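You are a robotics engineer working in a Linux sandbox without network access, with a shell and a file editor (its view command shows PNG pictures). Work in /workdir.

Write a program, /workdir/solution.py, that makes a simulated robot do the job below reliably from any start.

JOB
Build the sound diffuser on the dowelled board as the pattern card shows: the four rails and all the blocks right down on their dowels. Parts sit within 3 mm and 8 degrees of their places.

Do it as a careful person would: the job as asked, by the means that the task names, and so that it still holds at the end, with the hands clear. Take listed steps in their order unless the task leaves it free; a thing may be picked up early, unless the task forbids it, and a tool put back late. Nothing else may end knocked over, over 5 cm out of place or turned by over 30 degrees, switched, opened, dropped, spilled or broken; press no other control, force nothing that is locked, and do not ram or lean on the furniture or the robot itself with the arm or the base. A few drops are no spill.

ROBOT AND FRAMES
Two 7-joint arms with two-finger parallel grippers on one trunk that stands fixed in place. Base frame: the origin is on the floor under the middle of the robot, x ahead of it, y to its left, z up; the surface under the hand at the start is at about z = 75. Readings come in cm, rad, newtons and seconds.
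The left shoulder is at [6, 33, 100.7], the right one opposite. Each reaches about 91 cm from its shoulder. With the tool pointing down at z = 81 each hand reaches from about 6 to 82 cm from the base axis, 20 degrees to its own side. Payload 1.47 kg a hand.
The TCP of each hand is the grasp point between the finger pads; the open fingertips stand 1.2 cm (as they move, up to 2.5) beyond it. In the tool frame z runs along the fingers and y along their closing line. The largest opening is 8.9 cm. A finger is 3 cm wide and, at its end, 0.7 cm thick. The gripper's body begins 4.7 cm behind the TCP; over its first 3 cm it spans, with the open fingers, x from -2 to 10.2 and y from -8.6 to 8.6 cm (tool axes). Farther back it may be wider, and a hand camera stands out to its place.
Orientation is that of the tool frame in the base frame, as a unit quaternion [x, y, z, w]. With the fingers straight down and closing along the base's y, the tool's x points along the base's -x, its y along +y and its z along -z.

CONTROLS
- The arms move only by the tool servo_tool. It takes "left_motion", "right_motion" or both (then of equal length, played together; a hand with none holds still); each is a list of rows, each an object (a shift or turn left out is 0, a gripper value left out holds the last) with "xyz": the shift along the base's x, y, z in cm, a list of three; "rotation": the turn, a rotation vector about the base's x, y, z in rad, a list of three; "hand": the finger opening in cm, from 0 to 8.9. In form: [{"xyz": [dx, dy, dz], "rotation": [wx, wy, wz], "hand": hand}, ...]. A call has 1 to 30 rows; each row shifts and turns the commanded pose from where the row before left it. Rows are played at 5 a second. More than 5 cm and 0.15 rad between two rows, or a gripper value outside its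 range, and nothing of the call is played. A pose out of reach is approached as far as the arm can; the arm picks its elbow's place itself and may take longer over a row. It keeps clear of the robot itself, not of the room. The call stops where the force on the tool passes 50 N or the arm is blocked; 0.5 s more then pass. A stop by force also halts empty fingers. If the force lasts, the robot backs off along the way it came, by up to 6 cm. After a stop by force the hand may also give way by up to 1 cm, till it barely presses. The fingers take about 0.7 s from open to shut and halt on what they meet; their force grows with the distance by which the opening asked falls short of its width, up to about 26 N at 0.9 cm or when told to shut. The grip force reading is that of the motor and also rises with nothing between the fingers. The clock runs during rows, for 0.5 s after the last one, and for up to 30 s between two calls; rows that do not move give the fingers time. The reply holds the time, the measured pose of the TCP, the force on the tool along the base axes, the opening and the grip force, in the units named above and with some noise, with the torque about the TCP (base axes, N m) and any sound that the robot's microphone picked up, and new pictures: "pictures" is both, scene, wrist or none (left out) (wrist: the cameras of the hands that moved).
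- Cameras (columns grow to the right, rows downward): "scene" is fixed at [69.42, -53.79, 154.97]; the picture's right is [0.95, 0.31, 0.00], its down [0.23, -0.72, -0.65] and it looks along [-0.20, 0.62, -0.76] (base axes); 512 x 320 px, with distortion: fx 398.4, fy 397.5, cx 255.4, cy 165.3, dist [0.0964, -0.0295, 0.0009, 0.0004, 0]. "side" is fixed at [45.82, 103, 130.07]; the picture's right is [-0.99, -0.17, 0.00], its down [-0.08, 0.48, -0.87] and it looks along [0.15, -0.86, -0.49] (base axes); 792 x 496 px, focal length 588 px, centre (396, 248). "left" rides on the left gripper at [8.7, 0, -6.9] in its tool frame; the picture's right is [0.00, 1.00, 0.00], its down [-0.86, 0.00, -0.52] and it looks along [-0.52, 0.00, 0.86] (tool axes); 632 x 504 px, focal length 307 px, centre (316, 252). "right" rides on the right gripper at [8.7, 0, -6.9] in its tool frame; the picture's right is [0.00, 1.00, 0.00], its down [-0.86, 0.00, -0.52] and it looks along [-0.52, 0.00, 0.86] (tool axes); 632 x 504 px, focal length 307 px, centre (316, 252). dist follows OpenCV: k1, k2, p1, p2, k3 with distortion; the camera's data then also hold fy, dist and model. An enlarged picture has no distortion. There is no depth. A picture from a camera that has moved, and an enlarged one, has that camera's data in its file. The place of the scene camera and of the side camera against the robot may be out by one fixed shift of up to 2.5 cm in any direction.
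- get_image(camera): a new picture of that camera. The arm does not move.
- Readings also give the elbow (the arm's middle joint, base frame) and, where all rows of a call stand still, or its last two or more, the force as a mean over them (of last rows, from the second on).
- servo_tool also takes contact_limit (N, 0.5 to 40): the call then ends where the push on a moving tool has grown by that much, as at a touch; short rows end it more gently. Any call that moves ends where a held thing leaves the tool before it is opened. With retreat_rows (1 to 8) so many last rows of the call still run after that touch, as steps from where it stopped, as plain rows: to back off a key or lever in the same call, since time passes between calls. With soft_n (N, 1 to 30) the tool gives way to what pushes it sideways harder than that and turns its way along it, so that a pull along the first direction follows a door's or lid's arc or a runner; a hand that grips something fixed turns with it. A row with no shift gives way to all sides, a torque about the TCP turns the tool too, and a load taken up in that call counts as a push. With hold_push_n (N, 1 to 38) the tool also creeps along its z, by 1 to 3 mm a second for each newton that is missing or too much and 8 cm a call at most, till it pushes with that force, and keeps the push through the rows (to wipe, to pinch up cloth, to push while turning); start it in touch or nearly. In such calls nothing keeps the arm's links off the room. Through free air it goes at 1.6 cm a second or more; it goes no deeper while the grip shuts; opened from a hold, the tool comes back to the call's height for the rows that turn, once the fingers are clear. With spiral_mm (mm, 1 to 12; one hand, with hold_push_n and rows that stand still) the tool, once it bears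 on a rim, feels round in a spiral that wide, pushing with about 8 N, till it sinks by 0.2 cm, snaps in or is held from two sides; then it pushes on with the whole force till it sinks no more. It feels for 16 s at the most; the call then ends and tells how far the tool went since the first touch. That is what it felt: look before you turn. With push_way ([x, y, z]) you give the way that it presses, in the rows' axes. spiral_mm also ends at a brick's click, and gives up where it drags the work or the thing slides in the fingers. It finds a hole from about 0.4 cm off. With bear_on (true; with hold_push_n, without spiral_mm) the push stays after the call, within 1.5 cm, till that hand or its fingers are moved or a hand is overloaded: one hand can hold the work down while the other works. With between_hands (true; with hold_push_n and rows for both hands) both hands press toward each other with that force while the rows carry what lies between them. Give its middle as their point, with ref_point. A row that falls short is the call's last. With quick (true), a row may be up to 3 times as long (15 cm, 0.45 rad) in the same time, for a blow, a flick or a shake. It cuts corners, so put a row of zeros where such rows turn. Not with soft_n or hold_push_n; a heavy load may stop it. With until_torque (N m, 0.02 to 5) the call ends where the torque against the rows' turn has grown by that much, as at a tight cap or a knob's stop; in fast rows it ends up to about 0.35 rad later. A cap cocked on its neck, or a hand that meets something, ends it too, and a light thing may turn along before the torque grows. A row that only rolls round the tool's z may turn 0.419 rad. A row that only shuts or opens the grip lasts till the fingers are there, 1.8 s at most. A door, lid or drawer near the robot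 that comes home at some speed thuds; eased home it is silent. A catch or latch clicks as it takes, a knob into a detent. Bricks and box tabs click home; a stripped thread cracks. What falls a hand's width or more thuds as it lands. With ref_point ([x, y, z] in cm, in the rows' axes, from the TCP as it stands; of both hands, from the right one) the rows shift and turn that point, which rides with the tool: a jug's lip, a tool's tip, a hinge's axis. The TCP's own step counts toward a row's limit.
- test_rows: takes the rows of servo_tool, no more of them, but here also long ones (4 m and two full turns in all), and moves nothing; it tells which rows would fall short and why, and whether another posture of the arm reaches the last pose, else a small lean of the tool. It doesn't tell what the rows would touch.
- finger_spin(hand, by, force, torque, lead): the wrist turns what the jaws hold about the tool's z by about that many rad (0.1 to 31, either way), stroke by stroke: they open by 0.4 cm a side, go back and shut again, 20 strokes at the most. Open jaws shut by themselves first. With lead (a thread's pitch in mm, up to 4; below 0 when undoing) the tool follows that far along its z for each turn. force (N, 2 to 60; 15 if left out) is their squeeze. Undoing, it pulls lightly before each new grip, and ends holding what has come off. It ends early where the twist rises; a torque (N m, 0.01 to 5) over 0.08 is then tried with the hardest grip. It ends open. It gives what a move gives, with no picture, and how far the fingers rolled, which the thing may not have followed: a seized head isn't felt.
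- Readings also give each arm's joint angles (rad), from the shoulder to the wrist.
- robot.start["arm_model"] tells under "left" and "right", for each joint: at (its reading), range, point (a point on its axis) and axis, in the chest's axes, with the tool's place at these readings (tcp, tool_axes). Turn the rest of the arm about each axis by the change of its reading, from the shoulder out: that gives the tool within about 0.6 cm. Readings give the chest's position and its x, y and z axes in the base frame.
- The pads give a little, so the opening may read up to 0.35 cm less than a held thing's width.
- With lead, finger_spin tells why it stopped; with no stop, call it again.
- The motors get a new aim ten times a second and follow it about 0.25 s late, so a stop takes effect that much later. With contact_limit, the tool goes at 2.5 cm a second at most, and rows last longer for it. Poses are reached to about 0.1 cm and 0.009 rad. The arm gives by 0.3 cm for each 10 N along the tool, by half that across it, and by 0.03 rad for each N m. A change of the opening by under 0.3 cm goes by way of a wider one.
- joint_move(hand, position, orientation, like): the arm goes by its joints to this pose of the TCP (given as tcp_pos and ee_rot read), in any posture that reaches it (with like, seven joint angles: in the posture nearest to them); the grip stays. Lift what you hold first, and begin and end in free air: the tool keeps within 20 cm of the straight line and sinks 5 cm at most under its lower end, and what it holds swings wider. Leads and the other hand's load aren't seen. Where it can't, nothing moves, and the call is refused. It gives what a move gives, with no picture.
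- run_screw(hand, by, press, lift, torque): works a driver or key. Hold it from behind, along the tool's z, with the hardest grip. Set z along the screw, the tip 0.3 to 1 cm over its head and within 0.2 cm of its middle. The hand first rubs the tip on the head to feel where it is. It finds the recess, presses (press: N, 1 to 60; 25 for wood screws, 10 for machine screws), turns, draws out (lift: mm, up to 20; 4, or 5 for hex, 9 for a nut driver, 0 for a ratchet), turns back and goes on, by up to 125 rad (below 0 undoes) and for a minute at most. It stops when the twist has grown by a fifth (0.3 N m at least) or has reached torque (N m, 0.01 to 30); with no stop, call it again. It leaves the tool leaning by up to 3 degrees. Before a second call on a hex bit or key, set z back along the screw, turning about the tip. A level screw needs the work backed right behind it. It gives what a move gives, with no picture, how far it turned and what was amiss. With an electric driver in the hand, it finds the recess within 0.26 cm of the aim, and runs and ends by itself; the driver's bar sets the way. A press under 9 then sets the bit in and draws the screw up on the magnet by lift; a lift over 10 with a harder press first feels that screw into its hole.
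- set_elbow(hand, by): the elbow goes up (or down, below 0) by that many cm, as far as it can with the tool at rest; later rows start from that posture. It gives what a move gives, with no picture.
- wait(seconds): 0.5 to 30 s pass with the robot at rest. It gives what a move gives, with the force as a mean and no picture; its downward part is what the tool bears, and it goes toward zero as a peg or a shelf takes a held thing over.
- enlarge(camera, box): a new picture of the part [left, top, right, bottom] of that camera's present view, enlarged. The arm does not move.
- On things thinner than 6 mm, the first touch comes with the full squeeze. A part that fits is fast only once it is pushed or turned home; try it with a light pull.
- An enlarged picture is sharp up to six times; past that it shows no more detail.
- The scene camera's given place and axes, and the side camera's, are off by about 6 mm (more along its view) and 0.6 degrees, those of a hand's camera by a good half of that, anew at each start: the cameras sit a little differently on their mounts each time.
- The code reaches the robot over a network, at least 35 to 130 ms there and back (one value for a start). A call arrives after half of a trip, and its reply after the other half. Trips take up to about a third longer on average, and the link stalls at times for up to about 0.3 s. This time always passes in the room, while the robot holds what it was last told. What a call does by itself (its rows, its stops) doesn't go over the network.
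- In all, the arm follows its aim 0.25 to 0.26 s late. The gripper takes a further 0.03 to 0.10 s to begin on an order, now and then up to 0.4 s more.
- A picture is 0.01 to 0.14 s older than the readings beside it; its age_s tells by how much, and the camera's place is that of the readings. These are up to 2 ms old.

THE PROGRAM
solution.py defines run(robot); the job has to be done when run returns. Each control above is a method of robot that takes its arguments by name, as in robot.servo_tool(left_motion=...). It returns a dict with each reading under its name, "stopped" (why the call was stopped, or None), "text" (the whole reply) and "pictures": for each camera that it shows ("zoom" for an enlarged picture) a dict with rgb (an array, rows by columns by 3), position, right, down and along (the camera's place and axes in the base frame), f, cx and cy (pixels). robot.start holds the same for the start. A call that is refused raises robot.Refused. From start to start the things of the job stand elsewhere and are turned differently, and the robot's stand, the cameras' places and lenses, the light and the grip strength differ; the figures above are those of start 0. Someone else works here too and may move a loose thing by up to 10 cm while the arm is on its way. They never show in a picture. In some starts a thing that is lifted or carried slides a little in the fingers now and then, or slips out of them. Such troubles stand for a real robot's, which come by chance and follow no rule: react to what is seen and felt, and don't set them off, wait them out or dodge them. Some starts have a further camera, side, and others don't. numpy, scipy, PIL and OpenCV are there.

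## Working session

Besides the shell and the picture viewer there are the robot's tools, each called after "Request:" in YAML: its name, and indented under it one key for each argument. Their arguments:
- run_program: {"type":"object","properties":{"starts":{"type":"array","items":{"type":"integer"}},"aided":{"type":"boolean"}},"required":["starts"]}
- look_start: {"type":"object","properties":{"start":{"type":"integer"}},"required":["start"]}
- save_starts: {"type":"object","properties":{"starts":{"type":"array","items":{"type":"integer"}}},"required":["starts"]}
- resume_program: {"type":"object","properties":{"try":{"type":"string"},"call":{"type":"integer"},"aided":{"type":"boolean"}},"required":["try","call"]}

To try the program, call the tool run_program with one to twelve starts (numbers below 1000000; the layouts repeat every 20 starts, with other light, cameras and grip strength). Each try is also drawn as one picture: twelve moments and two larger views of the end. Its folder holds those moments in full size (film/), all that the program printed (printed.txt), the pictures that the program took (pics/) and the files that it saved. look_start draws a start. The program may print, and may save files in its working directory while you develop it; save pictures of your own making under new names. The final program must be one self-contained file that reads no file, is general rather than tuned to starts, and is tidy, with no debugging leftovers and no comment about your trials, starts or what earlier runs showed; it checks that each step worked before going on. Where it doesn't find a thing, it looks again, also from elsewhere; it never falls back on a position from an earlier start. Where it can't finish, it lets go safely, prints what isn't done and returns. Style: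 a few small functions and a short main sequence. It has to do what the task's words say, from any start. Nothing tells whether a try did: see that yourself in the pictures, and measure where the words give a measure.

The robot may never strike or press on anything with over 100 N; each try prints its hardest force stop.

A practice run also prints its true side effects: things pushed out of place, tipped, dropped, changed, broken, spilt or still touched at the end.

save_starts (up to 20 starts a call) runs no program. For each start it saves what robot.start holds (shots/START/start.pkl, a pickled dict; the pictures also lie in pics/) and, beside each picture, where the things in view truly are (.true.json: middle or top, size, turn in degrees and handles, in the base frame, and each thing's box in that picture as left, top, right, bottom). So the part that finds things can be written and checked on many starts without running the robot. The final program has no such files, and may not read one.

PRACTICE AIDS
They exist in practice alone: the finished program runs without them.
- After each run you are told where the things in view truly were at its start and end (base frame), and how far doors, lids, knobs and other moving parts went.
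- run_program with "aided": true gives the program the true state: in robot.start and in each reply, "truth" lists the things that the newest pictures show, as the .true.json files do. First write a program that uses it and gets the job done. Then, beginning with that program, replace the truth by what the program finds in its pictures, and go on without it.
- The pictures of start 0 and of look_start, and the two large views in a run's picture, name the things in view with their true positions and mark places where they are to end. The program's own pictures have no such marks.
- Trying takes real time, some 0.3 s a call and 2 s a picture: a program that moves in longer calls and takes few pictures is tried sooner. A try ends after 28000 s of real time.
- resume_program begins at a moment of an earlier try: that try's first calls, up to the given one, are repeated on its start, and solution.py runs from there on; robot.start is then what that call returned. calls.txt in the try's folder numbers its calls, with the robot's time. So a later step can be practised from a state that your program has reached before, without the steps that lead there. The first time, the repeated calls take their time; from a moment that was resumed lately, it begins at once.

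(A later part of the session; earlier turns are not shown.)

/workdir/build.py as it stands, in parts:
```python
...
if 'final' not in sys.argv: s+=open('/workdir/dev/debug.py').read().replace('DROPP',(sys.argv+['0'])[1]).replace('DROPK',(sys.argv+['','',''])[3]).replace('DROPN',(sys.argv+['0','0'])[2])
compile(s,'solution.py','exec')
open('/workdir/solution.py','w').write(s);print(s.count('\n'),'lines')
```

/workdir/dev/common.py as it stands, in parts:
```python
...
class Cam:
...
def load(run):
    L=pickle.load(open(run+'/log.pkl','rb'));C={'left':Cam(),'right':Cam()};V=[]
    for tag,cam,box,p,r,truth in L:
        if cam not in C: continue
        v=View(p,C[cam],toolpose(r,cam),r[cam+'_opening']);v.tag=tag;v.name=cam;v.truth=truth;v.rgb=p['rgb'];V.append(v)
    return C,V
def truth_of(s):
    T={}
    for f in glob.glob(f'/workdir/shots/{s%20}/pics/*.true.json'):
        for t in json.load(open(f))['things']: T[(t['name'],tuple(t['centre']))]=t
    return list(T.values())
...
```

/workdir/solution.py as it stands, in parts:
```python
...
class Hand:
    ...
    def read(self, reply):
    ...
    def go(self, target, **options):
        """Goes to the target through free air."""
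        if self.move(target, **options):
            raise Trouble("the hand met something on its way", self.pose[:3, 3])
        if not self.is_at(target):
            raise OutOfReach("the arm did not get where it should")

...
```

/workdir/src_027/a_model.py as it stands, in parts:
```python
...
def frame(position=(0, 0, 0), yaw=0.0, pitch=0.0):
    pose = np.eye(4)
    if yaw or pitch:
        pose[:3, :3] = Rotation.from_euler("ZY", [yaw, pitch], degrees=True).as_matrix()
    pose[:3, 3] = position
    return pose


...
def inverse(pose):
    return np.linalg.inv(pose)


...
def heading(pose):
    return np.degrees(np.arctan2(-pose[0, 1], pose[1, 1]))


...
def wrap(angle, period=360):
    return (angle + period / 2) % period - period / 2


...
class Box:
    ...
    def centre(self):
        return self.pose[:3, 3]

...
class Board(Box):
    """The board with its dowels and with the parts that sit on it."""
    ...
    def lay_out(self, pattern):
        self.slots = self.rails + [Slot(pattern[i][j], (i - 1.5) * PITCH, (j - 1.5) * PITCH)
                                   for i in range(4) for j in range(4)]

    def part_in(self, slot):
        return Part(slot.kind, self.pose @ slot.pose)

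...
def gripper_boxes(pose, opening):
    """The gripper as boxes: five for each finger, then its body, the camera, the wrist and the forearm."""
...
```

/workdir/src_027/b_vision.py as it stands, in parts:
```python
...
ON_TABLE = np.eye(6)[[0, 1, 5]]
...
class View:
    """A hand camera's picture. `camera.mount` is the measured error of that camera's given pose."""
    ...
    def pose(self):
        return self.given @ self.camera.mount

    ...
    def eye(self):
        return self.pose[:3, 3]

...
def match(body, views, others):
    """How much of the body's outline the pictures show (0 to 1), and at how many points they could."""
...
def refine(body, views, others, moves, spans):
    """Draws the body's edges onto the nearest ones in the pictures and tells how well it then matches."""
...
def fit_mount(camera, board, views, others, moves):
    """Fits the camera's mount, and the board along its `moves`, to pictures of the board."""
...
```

View /tmp/e028_a.png

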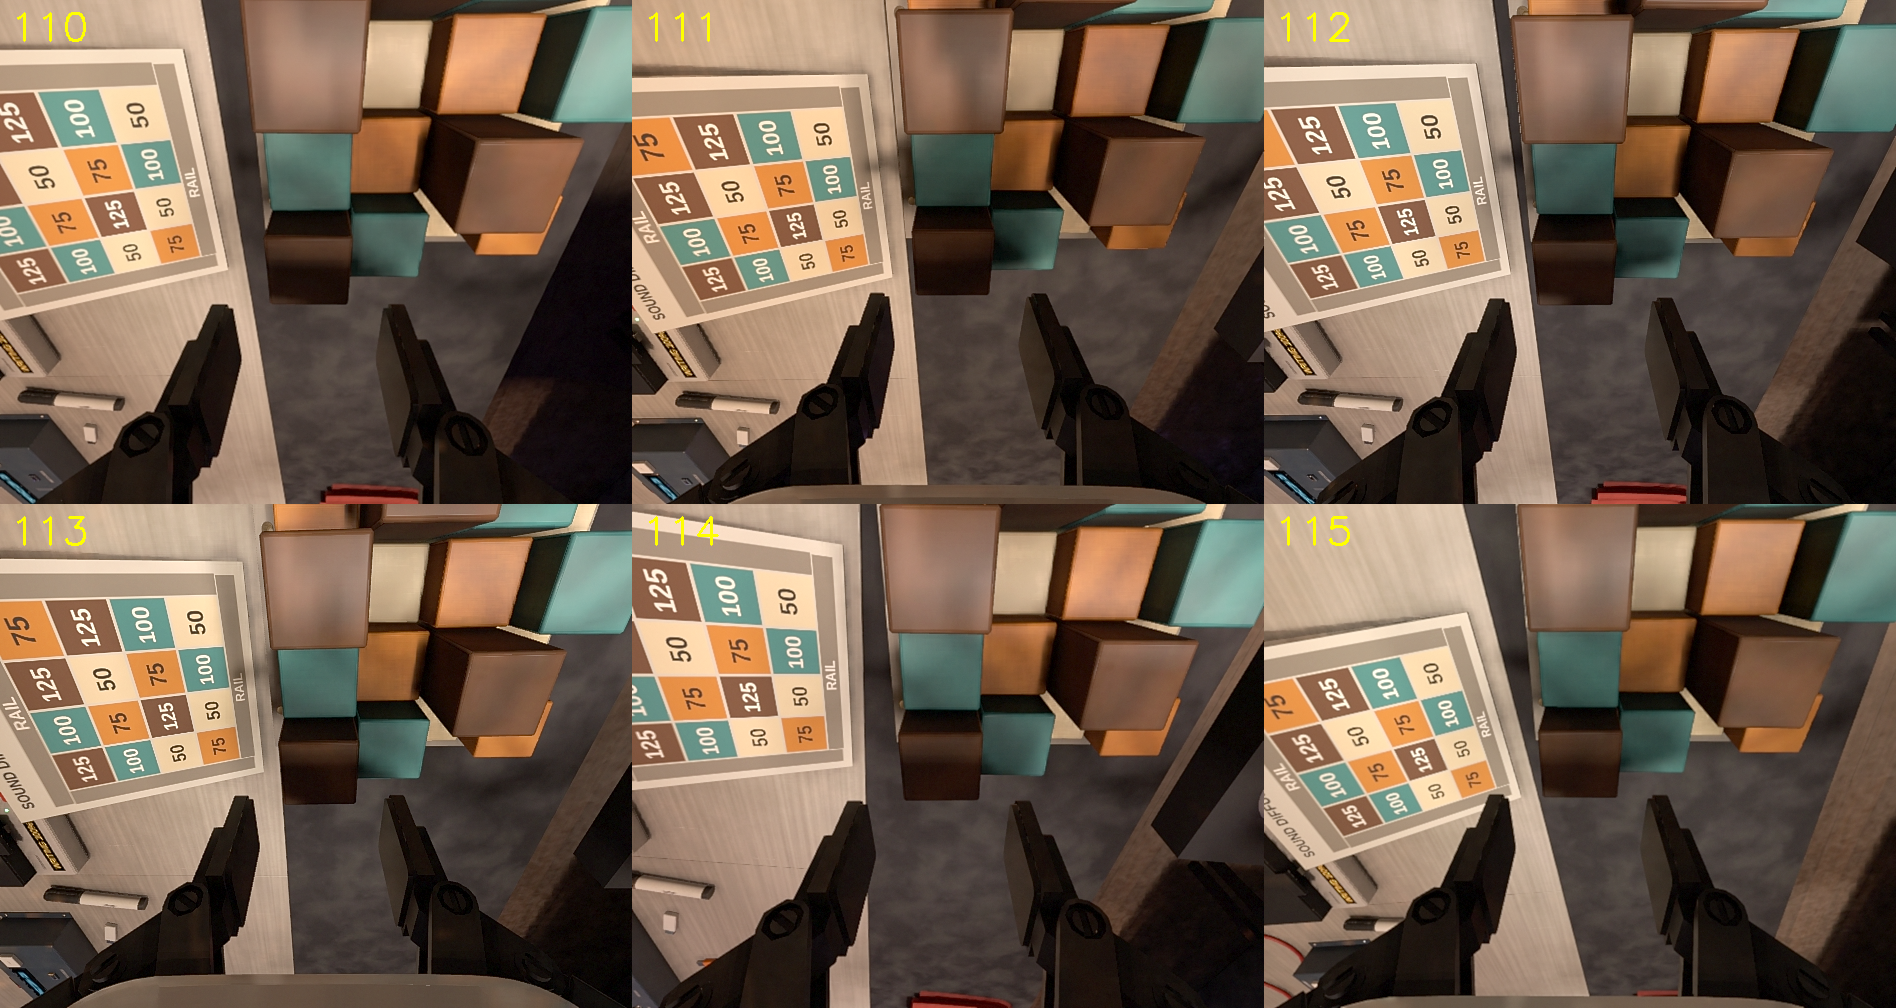

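View /tmp/e028_b.png

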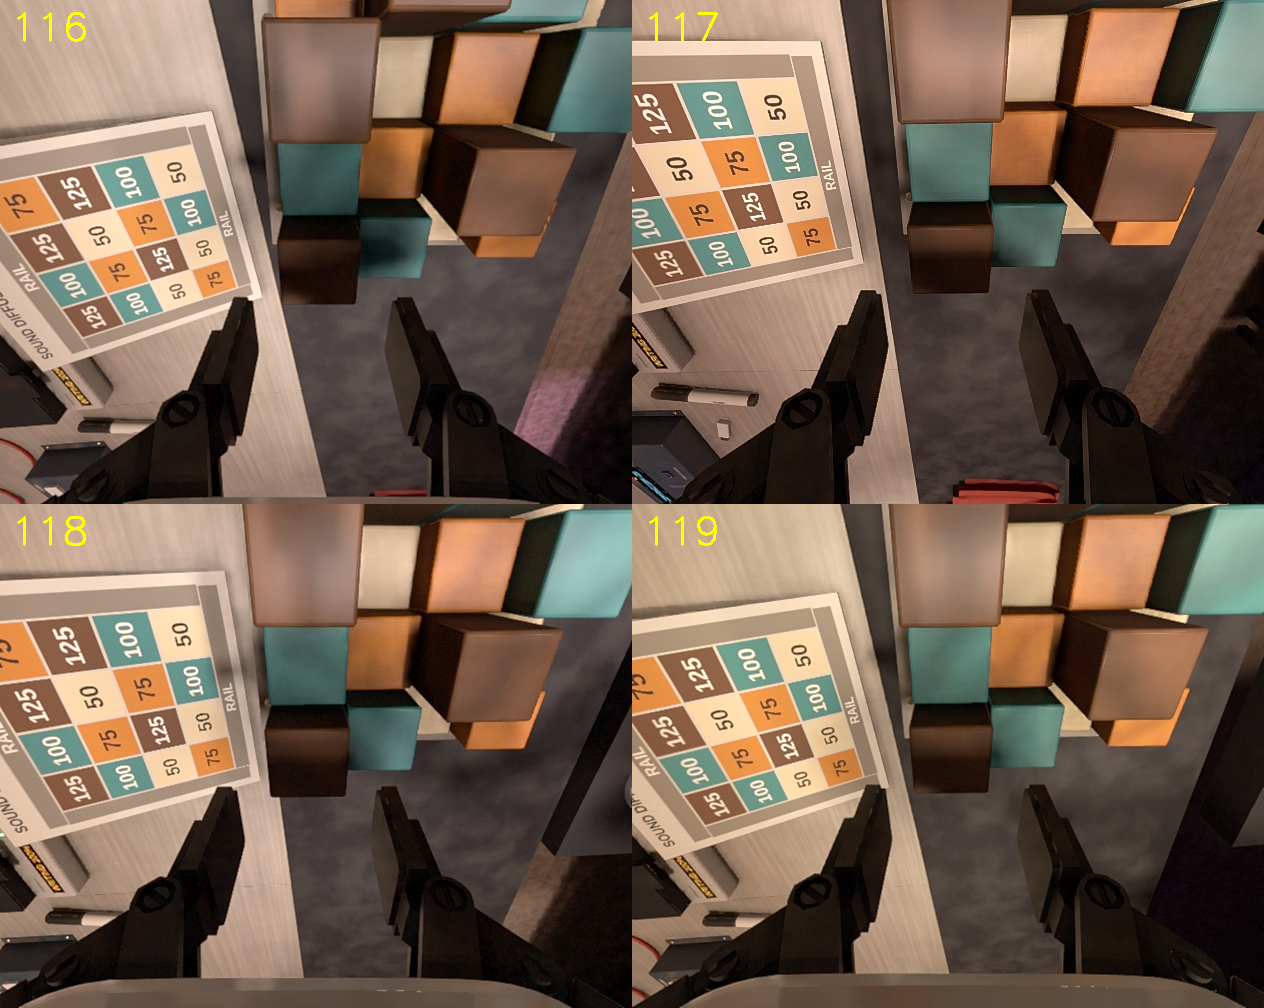

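View /tmp/e028_s.png

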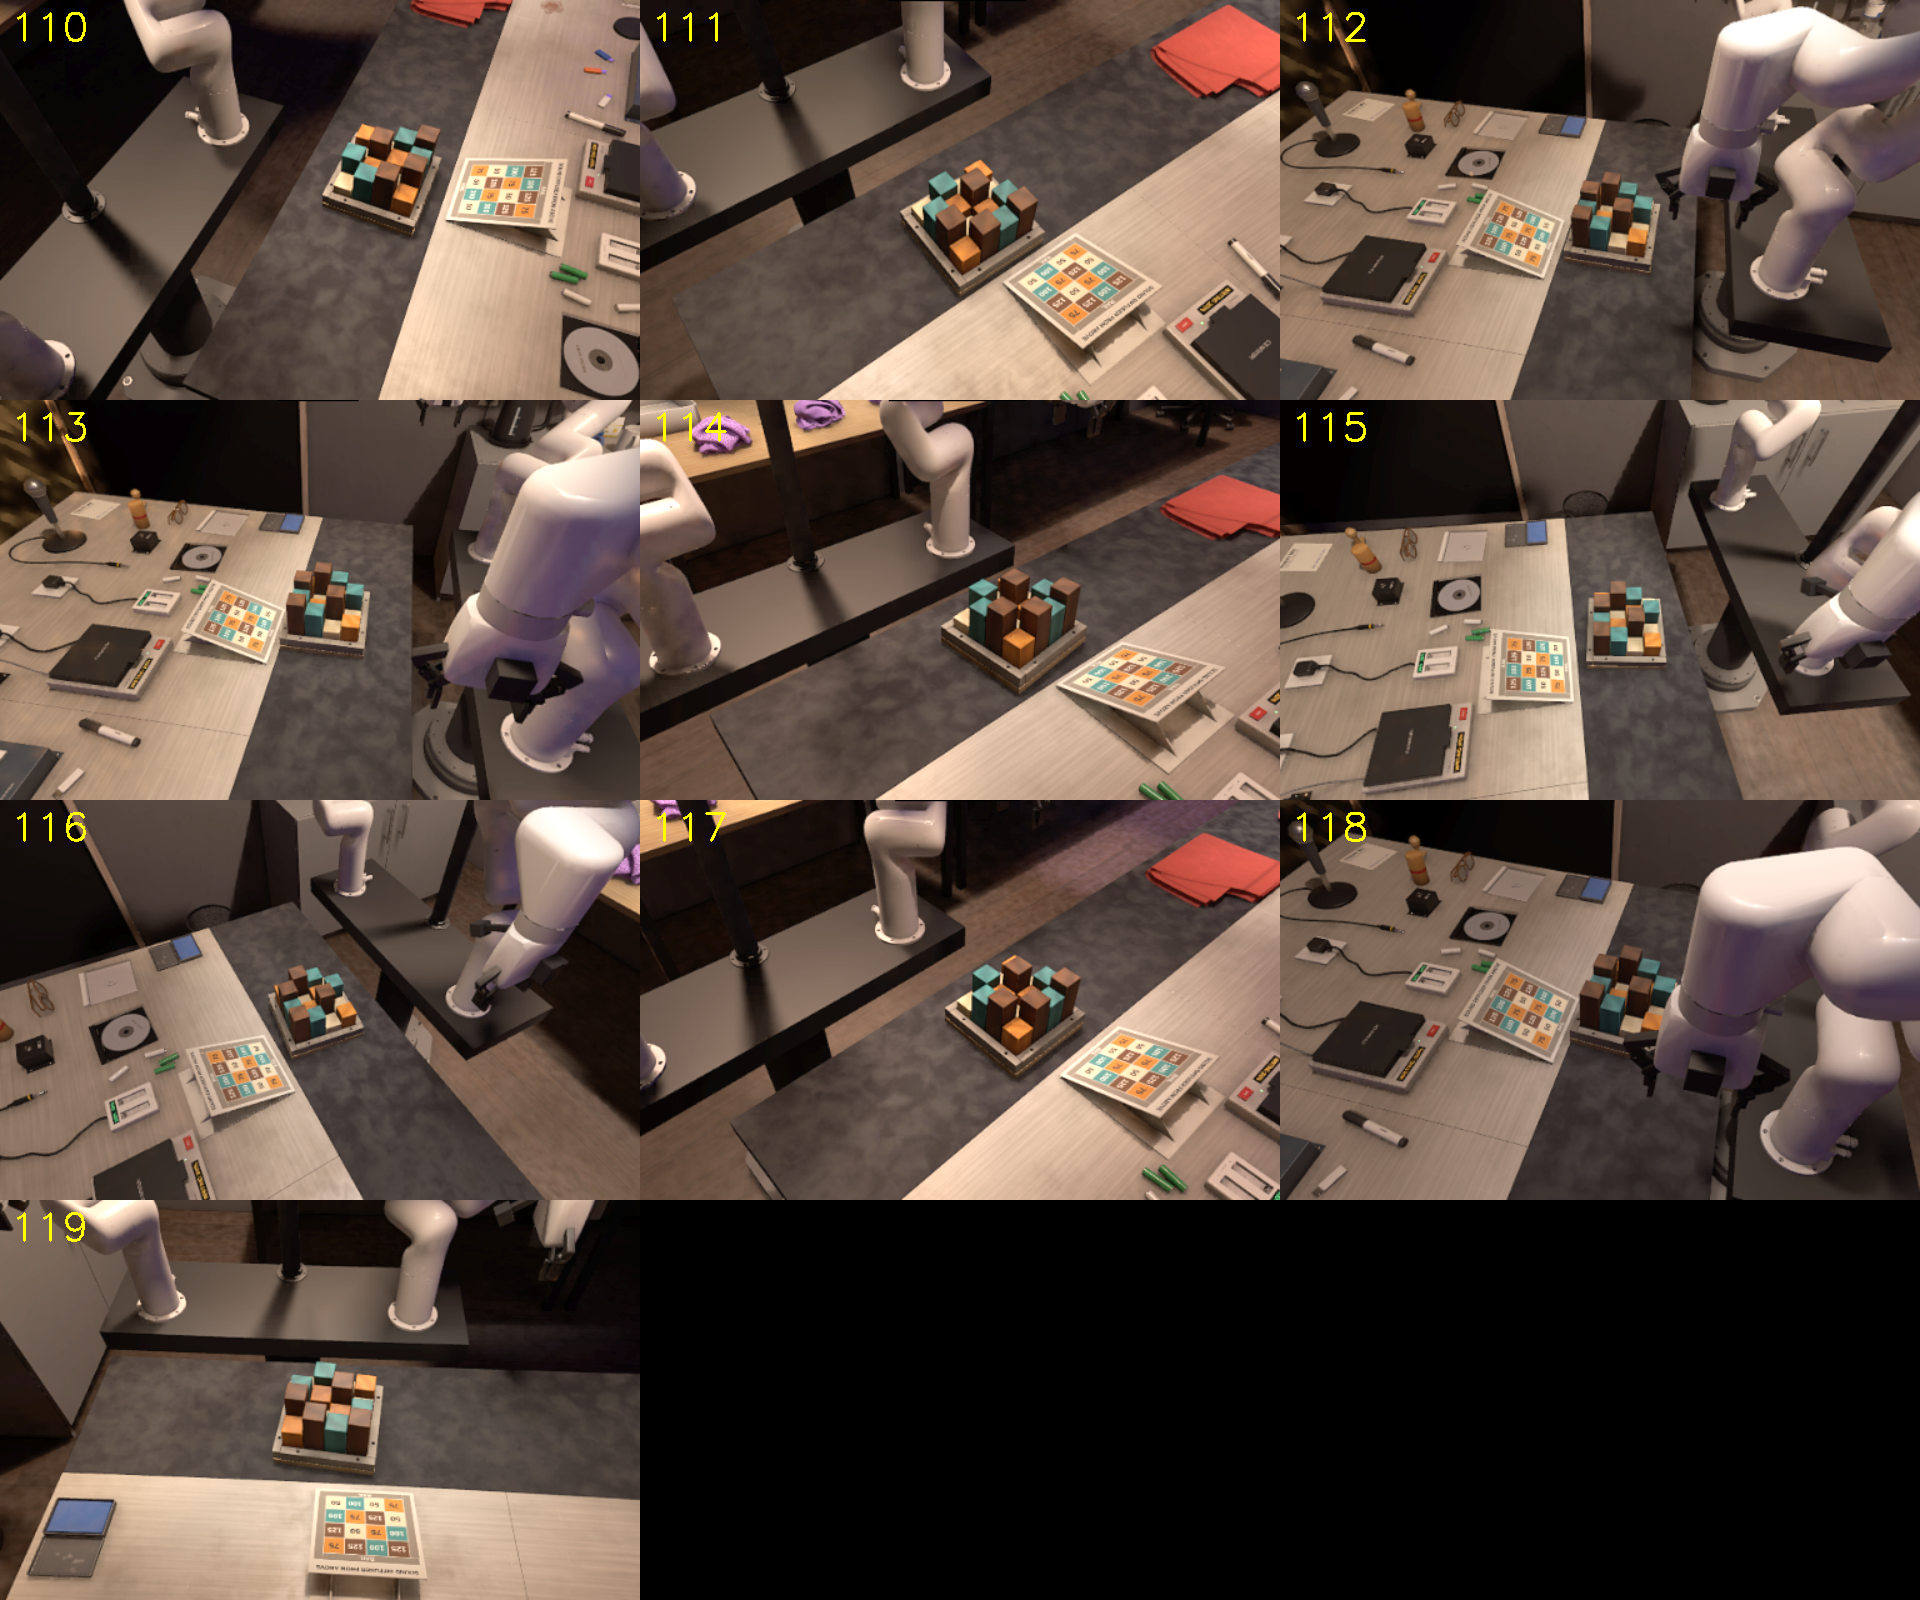

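```bash
cd /workdir && ls shots | head -50 | tr '\n' ' '; echo; cat dev/common.py; cat dev/ev.sh; head -5 runs/028_start113/calls.txt; wc -l runs/028_start113/calls.txt; grep -n -i -E "stop|contact|touch" runs/028_start113/calls.txt | cut -c1-220 | head -60
```

```text
0 1 10 11 12 13 14 15 16 17 18 19 2 3 4 5 6 7 8 9 
import sys,pickle,glob,time,json
import numpy as np,cv2
np.set_printoptions(suppress=True,linewidth=200,precision=3)
for f in sorted(glob.glob('/workdir/src/*.py')): exec(compile(open(f).read(),f,'exec'))
class Cam:
    def __init__(s): s.mount=np.eye(4);s.tint=np.zeros(3)
def toolpose(r,h):
    T=frame(r[h+'_tcp_pos']);T[:3,:3]=Rotation.from_quat(r[h+'_ee_rot']).as_matrix();return T@np.diag([-1,1,-1,1])
def load(run):
    L=pickle.load(open(run+'/log.pkl','rb'));C={'left':Cam(),'right':Cam()};V=[]
    for tag,cam,box,p,r,truth in L:
        if cam not in C: continue
        v=View(p,C[cam],toolpose(r,cam),r[cam+'_opening']);v.tag=tag;v.name=cam;v.truth=truth;v.rgb=p['rgb'];V.append(v)
    return C,V
def truth_of(s):
    T={}
    for f in glob.glob(f'/workdir/shots/{s%20}/pics/*.true.json'):
        for t in json.load(open(f))['things']: T[(t['name'],tuple(t['centre']))]=t
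    return list(T.values())
def draw(v,bodies,others=(),scale=1,gamma=.7):
    im=(255*(np.clip(v.image,0,255)/255)**gamma).astype('u1')
    if scale!=1: im=cv2.resize(im,None,fx=scale,fy=scale,interpolation=cv2.INTER_CUBIC)
    for b in bodies:
        P,T=b.contour(v)
        s=v.sees(P,[x for o in {b,*others,*bodies} for x in o.boxes()])
        for q in v.project(P[s]): cv2.circle(im,tuple(np.round(((q+.5)*scale-.5)*16).astype(int)),12,(0,255,0),-1,cv2.LINE_AA,4)
    return im
def save(ims,cols,name='pics/a.png'):
    ims=list(ims)
    while len(ims)%cols: ims.append(ims[0]*0)
    cv2.imwrite('/workdir/'+name,np.vstack([np.hstack(ims[i:i+cols]) for i in range(0,len(ims),cols)])[...,::-1])
def mstr(M): return f"{M[:3,3].round(3)} {np.degrees(Rotation.from_matrix(M[:3,:3]).as_rotvec()).round(2)}"
def views(run):
    """recorded views of a run: dict n -> View with .job-like state"""
    out={}
    F=[f for f in glob.glob(f'/workdir/runs/{run}/pics/*.png') if not f.split('/')[-1].startswith('000')]
    F.sort(key=lambda f:int(f.split('/')[-1].split('_')[0]))
    for d,f in zip(pickle.load(open(f'/workdir/runs/{run}/views.pkl','rb')),F):
        out[d['n']]=(d,f)
    return out
def getview(rec):
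    d,f=rec
    g=d['given'];c=Cam();c.mount=d['mount']
    rgb=cv2.imread(f)[...,::-1]
    v=View(dict(position=g[:3,3],right=g[:3,0],down=g[:3,1],along=g[:3,2],f=306.9,cx=316,cy=252,rgb=rgb),c,d['pose'],d['opening'])
    v.d=d;v.rgb=rgb;v.board=None;v.hand=d['pose']
    if d['board']:
        v.board=Board(d['board'][0]);k=[x[0] for x in d['board'][1][4:]];v.board.lay_out([k[i:i+4] for i in range(0,16,4)])
        for s,x in zip(v.board.slots,d['board'][1]): s.filled=x[1]
    v.loose=[Part(*x) for x in d['loose']]
    v.load=d['load'] and Part(d['load'][0],d['pose']@inverse(d['load'][1]))
    v.things=[x for x in [v.board,*v.loose,v.load] if x]
    return v
# events only
for r in "$@"; do echo "== $r: $(grep -c 'seated' runs/$r/log.txt) seated, $(grep -c 'lower False' runs/$r/log.txt) misses, $(grep -c '> set_down' runs/$r/log.txt) set-downs, $(tail -1 runs/$r/log.txt)"
grep "TROUBLE\|INJECT\|HOLE\|cands\|NOTE\|Error\|STOP" runs/$r/log.txt | grep -v "touch$\|held thing left" | sed 's/  */ /g; s/ r=[0-9]*//; s/ t=[0-9]*//; s/\[ /[/g; s/ \]/]/g; s/!!! TROUBLE/!/' | cut -c1-${W:-130}; done
1 6.6 s servo_tool
2 8.2 s servo_tool
3 13.6 s servo_tool
4 13.6 s get_image
5 15.8 s servo_tool
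686 runs/028_start113/calls.txt
```

```bash
cd /workdir && grep -n "met something" solution.py; python3 - <<'E'
import re
s=open('solution.py').read()
i=s.index('met something');print(s[i-2600:i+900])
E
```

```text
849:            raise Trouble("the hand met something on its way", self.pose[:3, 3])
OutOfReach("the elbow would come too low")

    def play(self, rows, **options):
        """Plays the rows and tells whether they were cut short."""
        for first in range(0, len(rows), 30):
            reply = self.robot.servo_tool(**{f"{self.side}_motion": rows[first:first + 30]}, **options)
            self.read(reply)
            if reply["stopped"]:
                return True
        return False

    def check_load(self):
        if self.load and self.opening < self.load.width(self.grip) - 0.6:
            lost, self.load = self.load, None
            self.set_fingers(lost.width(self.grip) + 0.8)
            raise Trouble(f"the {lost.kind} part slipped out of the fingers", lost.centre)

    def is_at(self, pose):
        error = inverse(pose) @ self.pose
        return np.linalg.norm(error[:3, 3]) < 0.8 and rotation_of(error).magnitude() < 0.05

    def turn_to(self, target):
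        """The change of heading that leads to the target the way round that the wrist allows."""
        rough = self.sign * (self.wrist_for(target) - self.joints[6]) + self.bearing(target) - self.bearing(self.aim)
        return rough + wrap(heading(target) - heading(self.aim) - rough)

    def can_follow(self, lifted, over, target):
        """Whether the arm can rise to the first pose, swing to the second and come down to the third."""
        rows = rows_between(self.aim, lifted, 0, 20) + rows_between(lifted, over, self.turn_to(over), 10)
        rows += rows_between(over, target, 0, 20)
        return "fall short" not in self.robot.test_rows(**{f"{self.side}_motion": rows[:30]})["text"]

    def move(self, target, turn=None, opening=None, step=None, **options):
        """Goes straight to the target and tells whether it touched something on the way."""
        turn = wrap(heading(target) - heading(self.aim)) if turn is None else turn
        rows = rows_between(self.aim, target, turn, step or (2.0 if self.load else 4.0))
        if opening is not None:
            rows[0]["hand"] = float(opening)
        stopped = self.play(rows + [{"xyz": [0, 0, 0]}], **options)
        level = stopped and len(rows) * np.linalg.norm(rows[0]["rotation"]) < 0.01
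        arrived = not stopped and self.is_at(target)
        self.aim = (target if arrived or level else self.pose).copy()
        self.aim[:3, 3] = (self.pose + target)[:3, 3] / 2 if arrived else self.pose[:3, 3]
        self.check_load()
        return stopped

    def go(self, target, **options):
        """Goes to the target through free air."""
        if self.move(target, **options):
            raise Trouble("the hand met something on its way", self.pose[:3, 3])
        if not self.is_at(target):
            raise OutOfReach("the arm did not get where it should")

    def tangled(self):
        return self.joints[5] < 15 or abs(self.joints[4]) > 75

    def untangle(self):
        """Brings the wrist back to its usual posture, in front of the shoulder."""
        try:
            self.read(self.robot.joint_move(hand=self.side, like=np.radians([*self.usual[:6], 0]).tolist(),
                                            position=[42, 30 * self.sign, 108], orientation=[1, 0, 0, 0]))
        except self.robot.Refused as refusal:
            raise OutOfReach("the arm does not get back to its usual posture") from refusal
        self.aim = self.pose

    def press(self):
        """Pushes down lightly and gives way to the sides, so that a hole slides onto its dowel."""
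        self.play([{"xyz": [0, 0, 0]}] 
```

```bash
cd /workdir && cat > dev/measure4.py <<'E'
exec(open('/workdir/dev/common.py').read())
K=dict(c='cream',o='orange',t='teal',b='brown')
CAM=np.eye(4);CAM[:3,:3]=np.diag([-1,1,-1])@np.array([[0,1,0],[-.857,0,-.515],[-.515,0,.857]]).T;CAM[:3,3]=(-8.7,0,6.9)
def vw(f,c):
    p=json.load(open(f[:-3]+'json'));p['rgb']=cv2.imread(f)[...,::-1];v=View(p,c,frame((0,0,300)),5)
    hand=v.given@inverse(CAM);v.in_front=gripper_boxes(hand,5.3)[:-3];v.hand=hand;return v
for s in map(int,sys.argv[1:]):
    t=[t for t in truth_of(s) if 'board' in t['name'] and 'dowel' in t['name']][0]
    x,y=t['centre'][:2];a=[v for k,v in t.items() if 'turn' in k][0];a=wrap(a+90,90)-90
    b=Board(frame((x,y,75.9),a+90));b.lay_out([[K[c] for c in r] for r in "ctco tobc bcot obtb".split()])
    F=sorted(glob.glob(f'/workdir/runs/028_start{s}/pics/*_left.png'),key=lambda f:int(f.split('/')[-1].split('_')[0]))
    F=[f for f in F if not f.split('/')[-1].startswith('000')]
    c=Cam();V=[vw(f,c) for f in F[:5]];q0=fit_mount(c,b,V,[],ON_TABLE)
    for sl in b.slots: sl.filled=True
    p0=b.pose.copy();last=vw(F[-1],c);q=refine(b,[last],[],ON_TABLE,(.3,.3,.02));q=refine(b,[last],[],ON_TABLE,(.3,.3,.02))
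    print(s,f'cal {q0:.2f} end {q:.2f} board moved {np.linalg.norm(b.pose[:2,3]-p0[:2,3])*10:.1f} mm',flush=True)
    out=[]
    for i,sl in enumerate([sl for sl in b.slots if sl.kind=='brown']):
        part=b.part_in(sl)
        for f in F[::-1][:60]:
            v=vw(f,c)
            if np.linalg.norm(v.hand[:2,3]-part.centre[:2])<1:
                sl.filled=False
                q=refine(part,[v],[],np.eye(6)[[2,5]],(.5,.1));e=inverse(b.part_in(sl).pose)@part.pose
                out.append(f'b{i}: dz {e[2,3]*10:+.1f}mm {heading(e):+.0f}d q{q:.2f}');sl.filled=True;break
    print('    ',*out,sep=' | ')
    for kind in 'brown','teal':
        out=[]
        for sl in b.slots:
            if sl.kind==kind:
                part=b.part_in(sl);sl.filled=False
                if match(part,[last],[b])[1]>=20:
                    refine(part,[last],[b],np.eye(6)[:3],(.08,.08,.5));e=inverse(b.part_in(sl).pose)@part.pose;out.append((e[:3,3]*10).round(1))
                sl.filled=True
        print('    last picture',kind,*out,flush=True)
E
timeout 560 python3 dev/measure4.py 110 111 112 113 114 115 116 117 118 119
```

```text
Traceback (most recent call last):
  File "/workdir/dev/measure4.py", line 9, in <module>
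    x,y=t['centre'][:2];a=[v for k,v in t.items() if 'turn' in k][0];a=wrap(a+90,90)-90
                          ~~~~~~~~~~~~~~~~~~~~~~~~~~~~~~~~~~~~~~~^^^
IndexError: list index out of range
```

View /workdir/runs/028_start113/film.png

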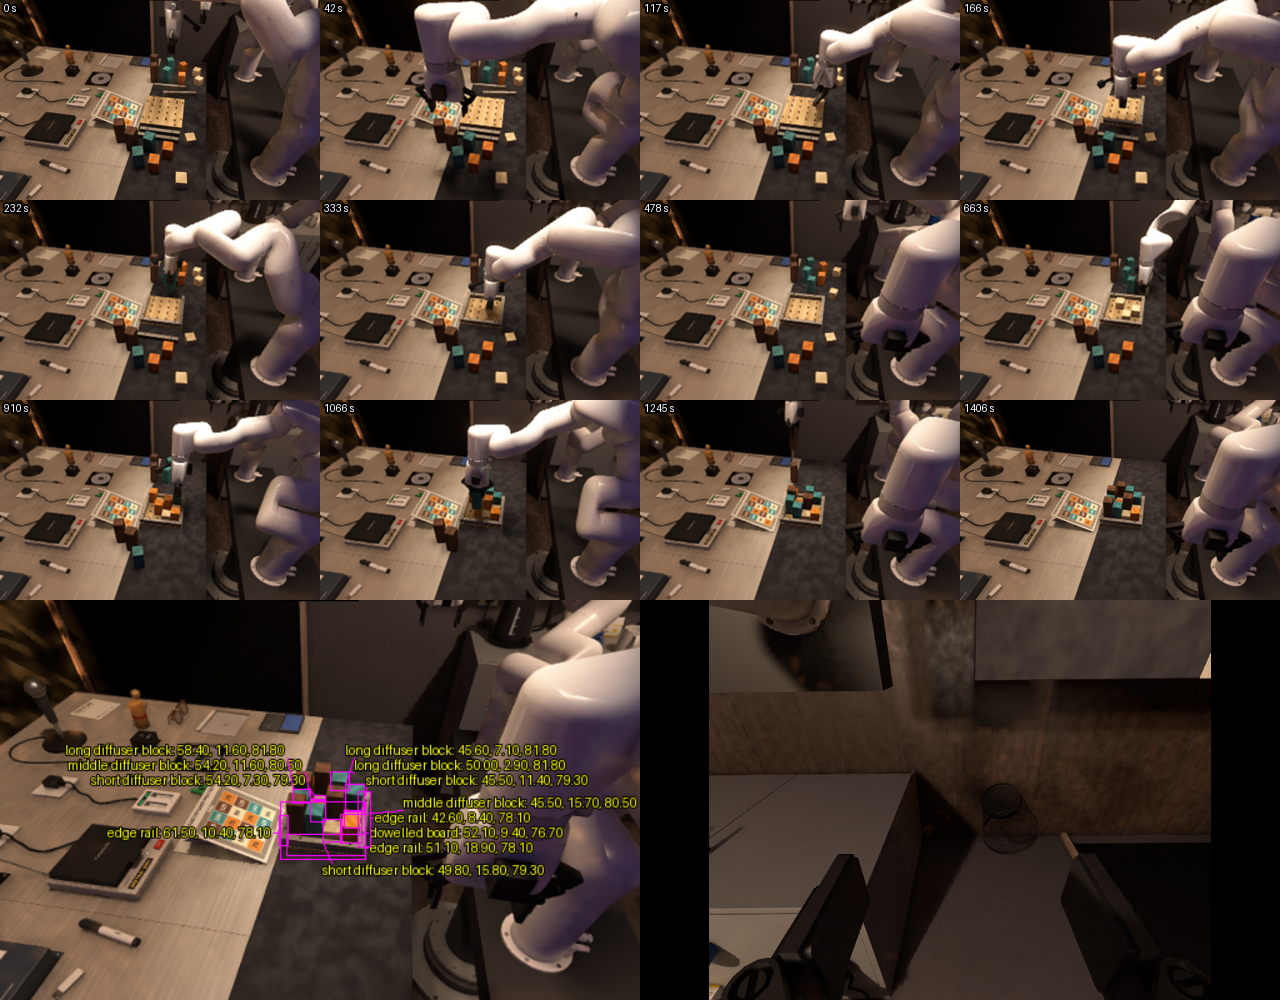

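```bash
cd /workdir && python3 - <<'E'
exec(open('/workdir/dev/common.py').read())
print([t for t in truth_of(110) if 'dowel' in t['name']][0])
E
awk '$2>=300 && $2<=600' runs/028_start113/calls.txt | awk '{printf "%s:%s:%s  ",$1,$2,substr($4,1,5)}' | fold -w 200; echo; ls runs/028_start113/pics/*.png | xargs -n1 basename | sort -n | tr '\n' ' ' | cut -c1-1800
```

```text
{'name': 'dowelled board', 'centre': [48.7, 29.4, 76.7], 'size': [20.6, 20.6, 3.5], 'yaw': -1.0, 'tilt': 0, 'foot_top_z': [75.0, 78.5], 'box': [281, 131, 453, 278]}
139:305.2:servo  140:305.2:get_i  141:315.6:servo  142:315.6:get_i  143:317.8:servo  144:319.0:servo  145:319.0:get_i  146:321.6:servo  147:322.7:servo  148:322.8:get_i  149:325.6:servo  150:326.8:ser
vo  151:326.8:get_i  152:329.2:servo  153:330.4:servo  154:330.5:get_i  155:332.9:servo  156:334.0:servo  157:334.1:get_i  158:336.3:servo  159:337.5:servo  160:338.4:test_  161:341.6:servo  162:341.6
:get_i  163:344.6:servo  164:345.5:test_  165:346.9:servo  166:348.5:servo  167:348.6:get_i  168:352.8:servo  169:353.6:test_  170:355.7:servo  171:357.2:servo  172:357.3:get_i  173:363.3:servo  174:3
64.1:test_  175:365.9:servo  176:370.9:servo  177:371.0:get_i  178:376.3:servo  179:377.2:test_  180:379.2:servo  181:384.2:servo  182:384.3:get_i  183:390.5:servo  184:391.6:test_  185:393.6:servo  1
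86:398.6:servo  187:398.6:get_i  188:404.6:servo  189:405.8:test_  190:407.4:servo  191:410.6:servo  192:410.6:get_i  193:414.8:servo  194:415.8:test_  195:417.4:servo  196:419.6:servo  197:419.7:get_
i  198:423.8:servo  199:425.9:servo  200:427.2:servo  201:431.2:servo  202:436.6:servo  203:436.6:get_i  204:440.2:servo  205:440.2:get_i  206:441.2:servo  207:441.3:get_i  208:443.0:servo  209:443.1:
get_i  210:446.3:servo  211:446.3:get_i  212:477.7:servo  213:477.7:get_i  214:480.9:servo  215:481.0:get_i  216:482.0:servo  217:482.0:get_i  218:483.2:servo  219:483.3:get_i  220:486.4:servo  221:48
6.5:get_i  222:492.0:servo  223:494.9:servo  224:495.0:get_i  225:498.3:servo  226:498.4:get_i  227:499.8:servo  228:499.8:get_i  229:501.4:servo  230:501.4:get_i  231:504.6:servo  232:504.6:get_i  23
3:513.1:servo  234:513.1:get_i  235:516.3:servo  236:516.4:get_i  237:517.6:servo  238:517.6:get_i  239:519.1:servo  240:519.2:get_i  241:522.4:servo  242:522.5:get_i  243:525.4:test_  244:531.9:servo
  245:533.9:servo  246:534.0:get_i  247:538.5:servo  248:541.3:servo  249:542.6:servo  250:544.5:servo  251:547.9:servo  252:547.9:get_i  253:550.5:servo  254:550.6:get_i  255:552.4:servo  256:554.0:s
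ervo  257:555.0:servo  258:555.9:servo  259:559.7:servo  260:561.3:servo  261:562.6:servo  262:562.7:get_i  263:562.9:test_  264:565.2:servo  265:565.3:get_i  266:569.7:servo  267:572.3:servo  268:573
.9:servo  269:576.0:servo  270:580.4:servo  271:580.4:get_i  272:583.2:servo  273:583.3:get_i  274:585.4:servo  275:587.0:servo  276:589.1:servo  277:590.1:servo  278:593.8:servo  279:595.4:servo  280
:596.8:servo  281:596.9:get_i  282:597.0:test_  
000_left.png 000_right.png 000_scene.png 000_side.png 006_left.png 008_left.png 011_left.png 013_left.png 016_left.png 018_left.png 021_left.png 023_left.png 026_left.png 028_left.png 032_right.png 034_right.png 037_right.png 039_right.png 044_left.png 054_left.png 056_left.png 066_left.png 069_left.png 077_left.png 079_left.png 089_left.png 092_left.png 100_left.png 102_left.png 111_left.png 115_left.png 123_left.png 129_left.png 132_left.png 139_left.png 142_left.png 149_left.png 158_left.png 161_left.png 168_left.png 171_left.png 174_left.png 177_left.png 180_left.png 183_left.png 187_left.png 192_left.png 197_left.png 203_left.png 208_left.png 214_left.png 220_left.png 225_left.png 231_left.png 237_right.png 239_right.png 241_right.png 244_right.png 246_right.png 249_right.png 251_right.png 253_right.png 255_right.png 257_right.png 260_left.png 262_left.png 264_left.png 266_left.png 269_left.png 271_left.png 273_left.png 275_left.png 277_left.png 279_left.png 284_left.png 290_left.png 292_left.png 301_left.png 304_left.png 310_left.png 312_left.png 321_left.png 324_left.png 330_left.png 332_left.png 341_left.png 345_right.png 352_right.png 358_right.png 362_left.png 368_left.png 370_left.png 379_left.png 382_left.png 388_left.png 390_left.png 399_left.png 402_left.png 408_left.png 410_left.png 418_left.png 422_left.png 428_left.png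 430_left.png 438_left.png 442_right.png 450_right.png 455_right.png 459_left.png 465_left.png 467_left.png 476_left.png 479_left.png 485_left.png 487_left.png 496_left.png 499_left.png 505_left.png 507_left.png 515_left.png 519_right.png 528_right.png 530_right.png 532_right.png 534_right.png 536_right.png 540_right.png 547_right.png 552_right.png 556_left.png 562_left.png 564_left.png 573_left.png 577_right.png 584_right.png 589_right.pn
```

```bash
cd /workdir && sed -i "s/a=\[v for k,v in t.items() if 'turn' in k\]\[0\]/a=t['yaw']/" dev/measure4.py && timeout 560 python3 dev/measure4.py 110 111 112 113 114 115 116 117 118 119
```

```text
110 cal 0.97 end 0.70 board moved 0.8 mm
     | b0: dz -1.1mm +2d q0.55 | b1: dz -1.4mm +5d q0.49 | b2: dz +0.5mm +2d q0.31 | b3: dz -1.4mm -1d q0.46
    last picture brown [-0.8  0.3 -2.5] [-0.4  0.7 -2.7] [-0.2  0.7 -2.1]
    last picture teal [-0.7  0.2 -2.3] [ 0.2 -0.4 -1. ] [-0.  -0.7  0.2]
111 cal 0.98 end 0.76 board moved 0.4 mm
     | b0: dz -1.2mm +1d q0.53 | b1: dz -0.4mm -1d q0.42 | b2: dz -0.5mm -2d q0.34 | b3: dz -1.0mm -0d q0.52
    last picture brown [-0.5  0.2 -1.9] [-0.1  0.2 -0.3] [-0.1  0.5 -1.7]
    last picture teal [-0.4  0.  -2. ] [ 0.9  0.1 -4. ] [ 0.2  0.3 -1.1] [-0.4 -0.  -2.1]
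112 cal 0.97 end 0.77 board moved 0.4 mm
     | b0: dz -0.6mm +2d q0.54 | b1: dz -0.1mm +3d q0.53 | b2: dz -1.3mm +3d q0.44 | b3: dz -1.0mm -0d q0.48
    last picture brown [-0.4  0.1 -1.4] [ 0.3  0.2 -1. ] [ 0.1 -0.   0.3] [-0.2  0.1 -0.9]
    last picture teal [-0.5  0.  -1.6] [ 0.4  0.1 -0.8] [ 0.   0.5 -1.7] [-0.2  0.  -2.1]
113 cal 0.98 end 0.87 board moved 0.4 mm
     | b0: dz -0.4mm +1d q0.56 | b1: dz -2.2mm -0d q0.48 | b2: dz -2.1mm +3d q0.38 | b3: dz -0.4mm +0d q0.50
    last picture brown [-0.6  0.1 -1.2] [0.1 0.3 0.4] [ 0.  -0.1  0.2] [ 0.  -0.4 -0. ]
    last picture teal [-0.1 -0.1 -0.6] [0.4 0.3 0.4] [-0.2 -0.1 -0.5] [-0.5 -0.1 -0.8]
114 cal 0.96 end 0.79 board moved 0.7 mm
     | b0: dz -1.1mm -2d q0.41 | b1: dz -2.6mm -2d q0.47 | b2: dz -1.4mm +4d q0.38 | b3: dz -1.1mm +0d q0.48
    last picture brown [-1.1  0.1 -2.1] [-0.  -0.2  1.8] [-0.5 -0.1 -0.9]
    last picture teal [-1.   0.1 -2.2] [ 1.   0.4 -1.4] [-0.2  0.4 -1.4] [-0.6  0.2 -1.9]
115 cal 0.95 end 0.68 board moved 1.6 mm
     | b0: dz -1.4mm +5d q0.42 | b1: dz -1.5mm +7d q0.42 | b2: dz -1.7mm +4d q0.32 | b3: dz -1.2mm +1d q0.33
    last picture brown [-1.2  0.8 -3.2] [0.  0.  0.5] [-0.9  0.4 -1.7]
    last picture teal [-0.9  0.2 -2.7] [-0.2 -0.2 -0.8] [-0.6  0.3 -2.1]
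116 cal 0.96 end 0.64 board moved 0.9 mm
     | b0: dz -2.0mm +3d q0.49 | b1: dz -0.8mm +5d q0.47 | b2: dz -2.8mm +6d q0.35 | b3: dz -2.2mm -0d q0.50
    last picture brown [-0.2  0.  -2.1] [-0.6  0.1 -3. ] [ 0.1 -0.1 -1.5] [-0.  -0.4 -1.8]
    last picture teal [-0.7  0.  -2.8] [ 0.8  0.3 -2.4] [-0.   0.3 -2.1] [-0.5  0.2 -2.1]
117 cal 0.98 end 0.81 board moved 0.9 mm
     | b0: dz -0.8mm +3d q0.38 | b1: dz +0.6mm +4d q0.54 | b2: dz -1.5mm -2d q0.27 | b3: dz -1.1mm -0d q0.49
    last picture brown [-0.7  0.6 -1.9] [ 0.  -0.1 -0.3] [-0.2 -0.3 -0.8]
    last picture teal [-0.3  0.  -1.5] [-0.2  0.2 -1. ] [-0.2  0.3 -1.5]
118 cal 0.95 end 0.72 board moved 1.0 mm
     | b0: dz -1.1mm +1d q0.52 | b1: dz -2.7mm -1d q0.40 | b2: dz +1.8mm +1d q0.30 | b3: dz -0.8mm -1d q0.47
    last picture brown [-0.6 -0.  -2.1] [-0.   0.4 -0.6] [-0.2  0.3 -1.2]
    last picture teal [-0.7  0.4 -2.2] [ 0.2 -0.1 -1. ] [-0.5  0.3 -2.2]
119 cal 0.96 end 0.64 board moved 1.2 mm
     | b0: dz -2.7mm +3d q0.42 | b1: dz -1.7mm +6d q0.42 | b2: dz -0.1mm +3d q0.33 | b3: dz -1.8mm -1d q0.46
    last picture brown [-0.6  0.3 -2.7] [ 0.   0.3 -1.5] [-0.2 -0.2 -1.5]
    last picture teal [-0.7  0.3 -3.1] [-0.2  0.3 -1.7] [-0.4  0.5 -2.9]
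```

```bash
cd /workdir && python3 - <<'E'
import cv2,numpy as np,json
T=[]
for n in (158,161,168,171,183,187,192,197,203,208,214,220,225,231,260,284):
    f=f'runs/028_start113/pics/{n}_left.png';im=cv2.imread(f);p=json.load(open(f[:-3]+'json'))
    print(n,np.round(p['position'],1),np.round(p['along'],2))
    g=(255*(np.clip(im/np.percentile(im,99.5),0,1))**.75).astype(np.uint8);g=cv2.resize(g,None,fx=.75,fy=.75,interpolation=cv2.INTER_AREA)
    cv2.putText(g,str(n),(10,30),0,1,(0,255,255),2);T.append(g)
cv2.imwrite('/tmp/t113.png',np.vstack([np.hstack(T[i:i+4]) for i in range(0,16,4)]))
E
```

```text
158 [63.5  0.1 98.7] [-0.52 -0.01 -0.85]
161 [ 27.9 -14.2  98.7] [ 0.44 -0.28 -0.85]
168 [54.2 11.4 94.1] [-0.52 -0.01 -0.85]
171 [55.2 11.4 92.3] [-0.49 -0.01 -0.87]
183 [56.9 11.4 92.7] [-0.51 -0.   -0.86]
187 [56.9 11.6 93.1] [-0.49  0.   -0.87]
192 [53.7 16.2 93.4] [-0.01  0.4  -0.92]
197 [47.7 14.8 94.8] [ 0.    0.56 -0.83]
203 [ 53.7  17.1 100.4] [ 0.    0.46 -0.89]
208 [ 38.6 -20.2  98.6] [ 0.    0.45 -0.89]
214 [ 53.8  18.8 100.8] [-0.    0.46 -0.89]
220 [ 37.3 -18.6 101.2] [-0.02  0.44 -0.9 ]
225 [ 25.1 -18.   95.3] [ 0.53  0.01 -0.85]
231 [29.4 -7.3 95.2] [ 0.53  0.01 -0.85]
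260 [ 53.8  14.2 115. ] [-0.    0.51 -0.86]
284 [29.4 -4.  98.9] [ 0.5  -0.12 -0.86]
```

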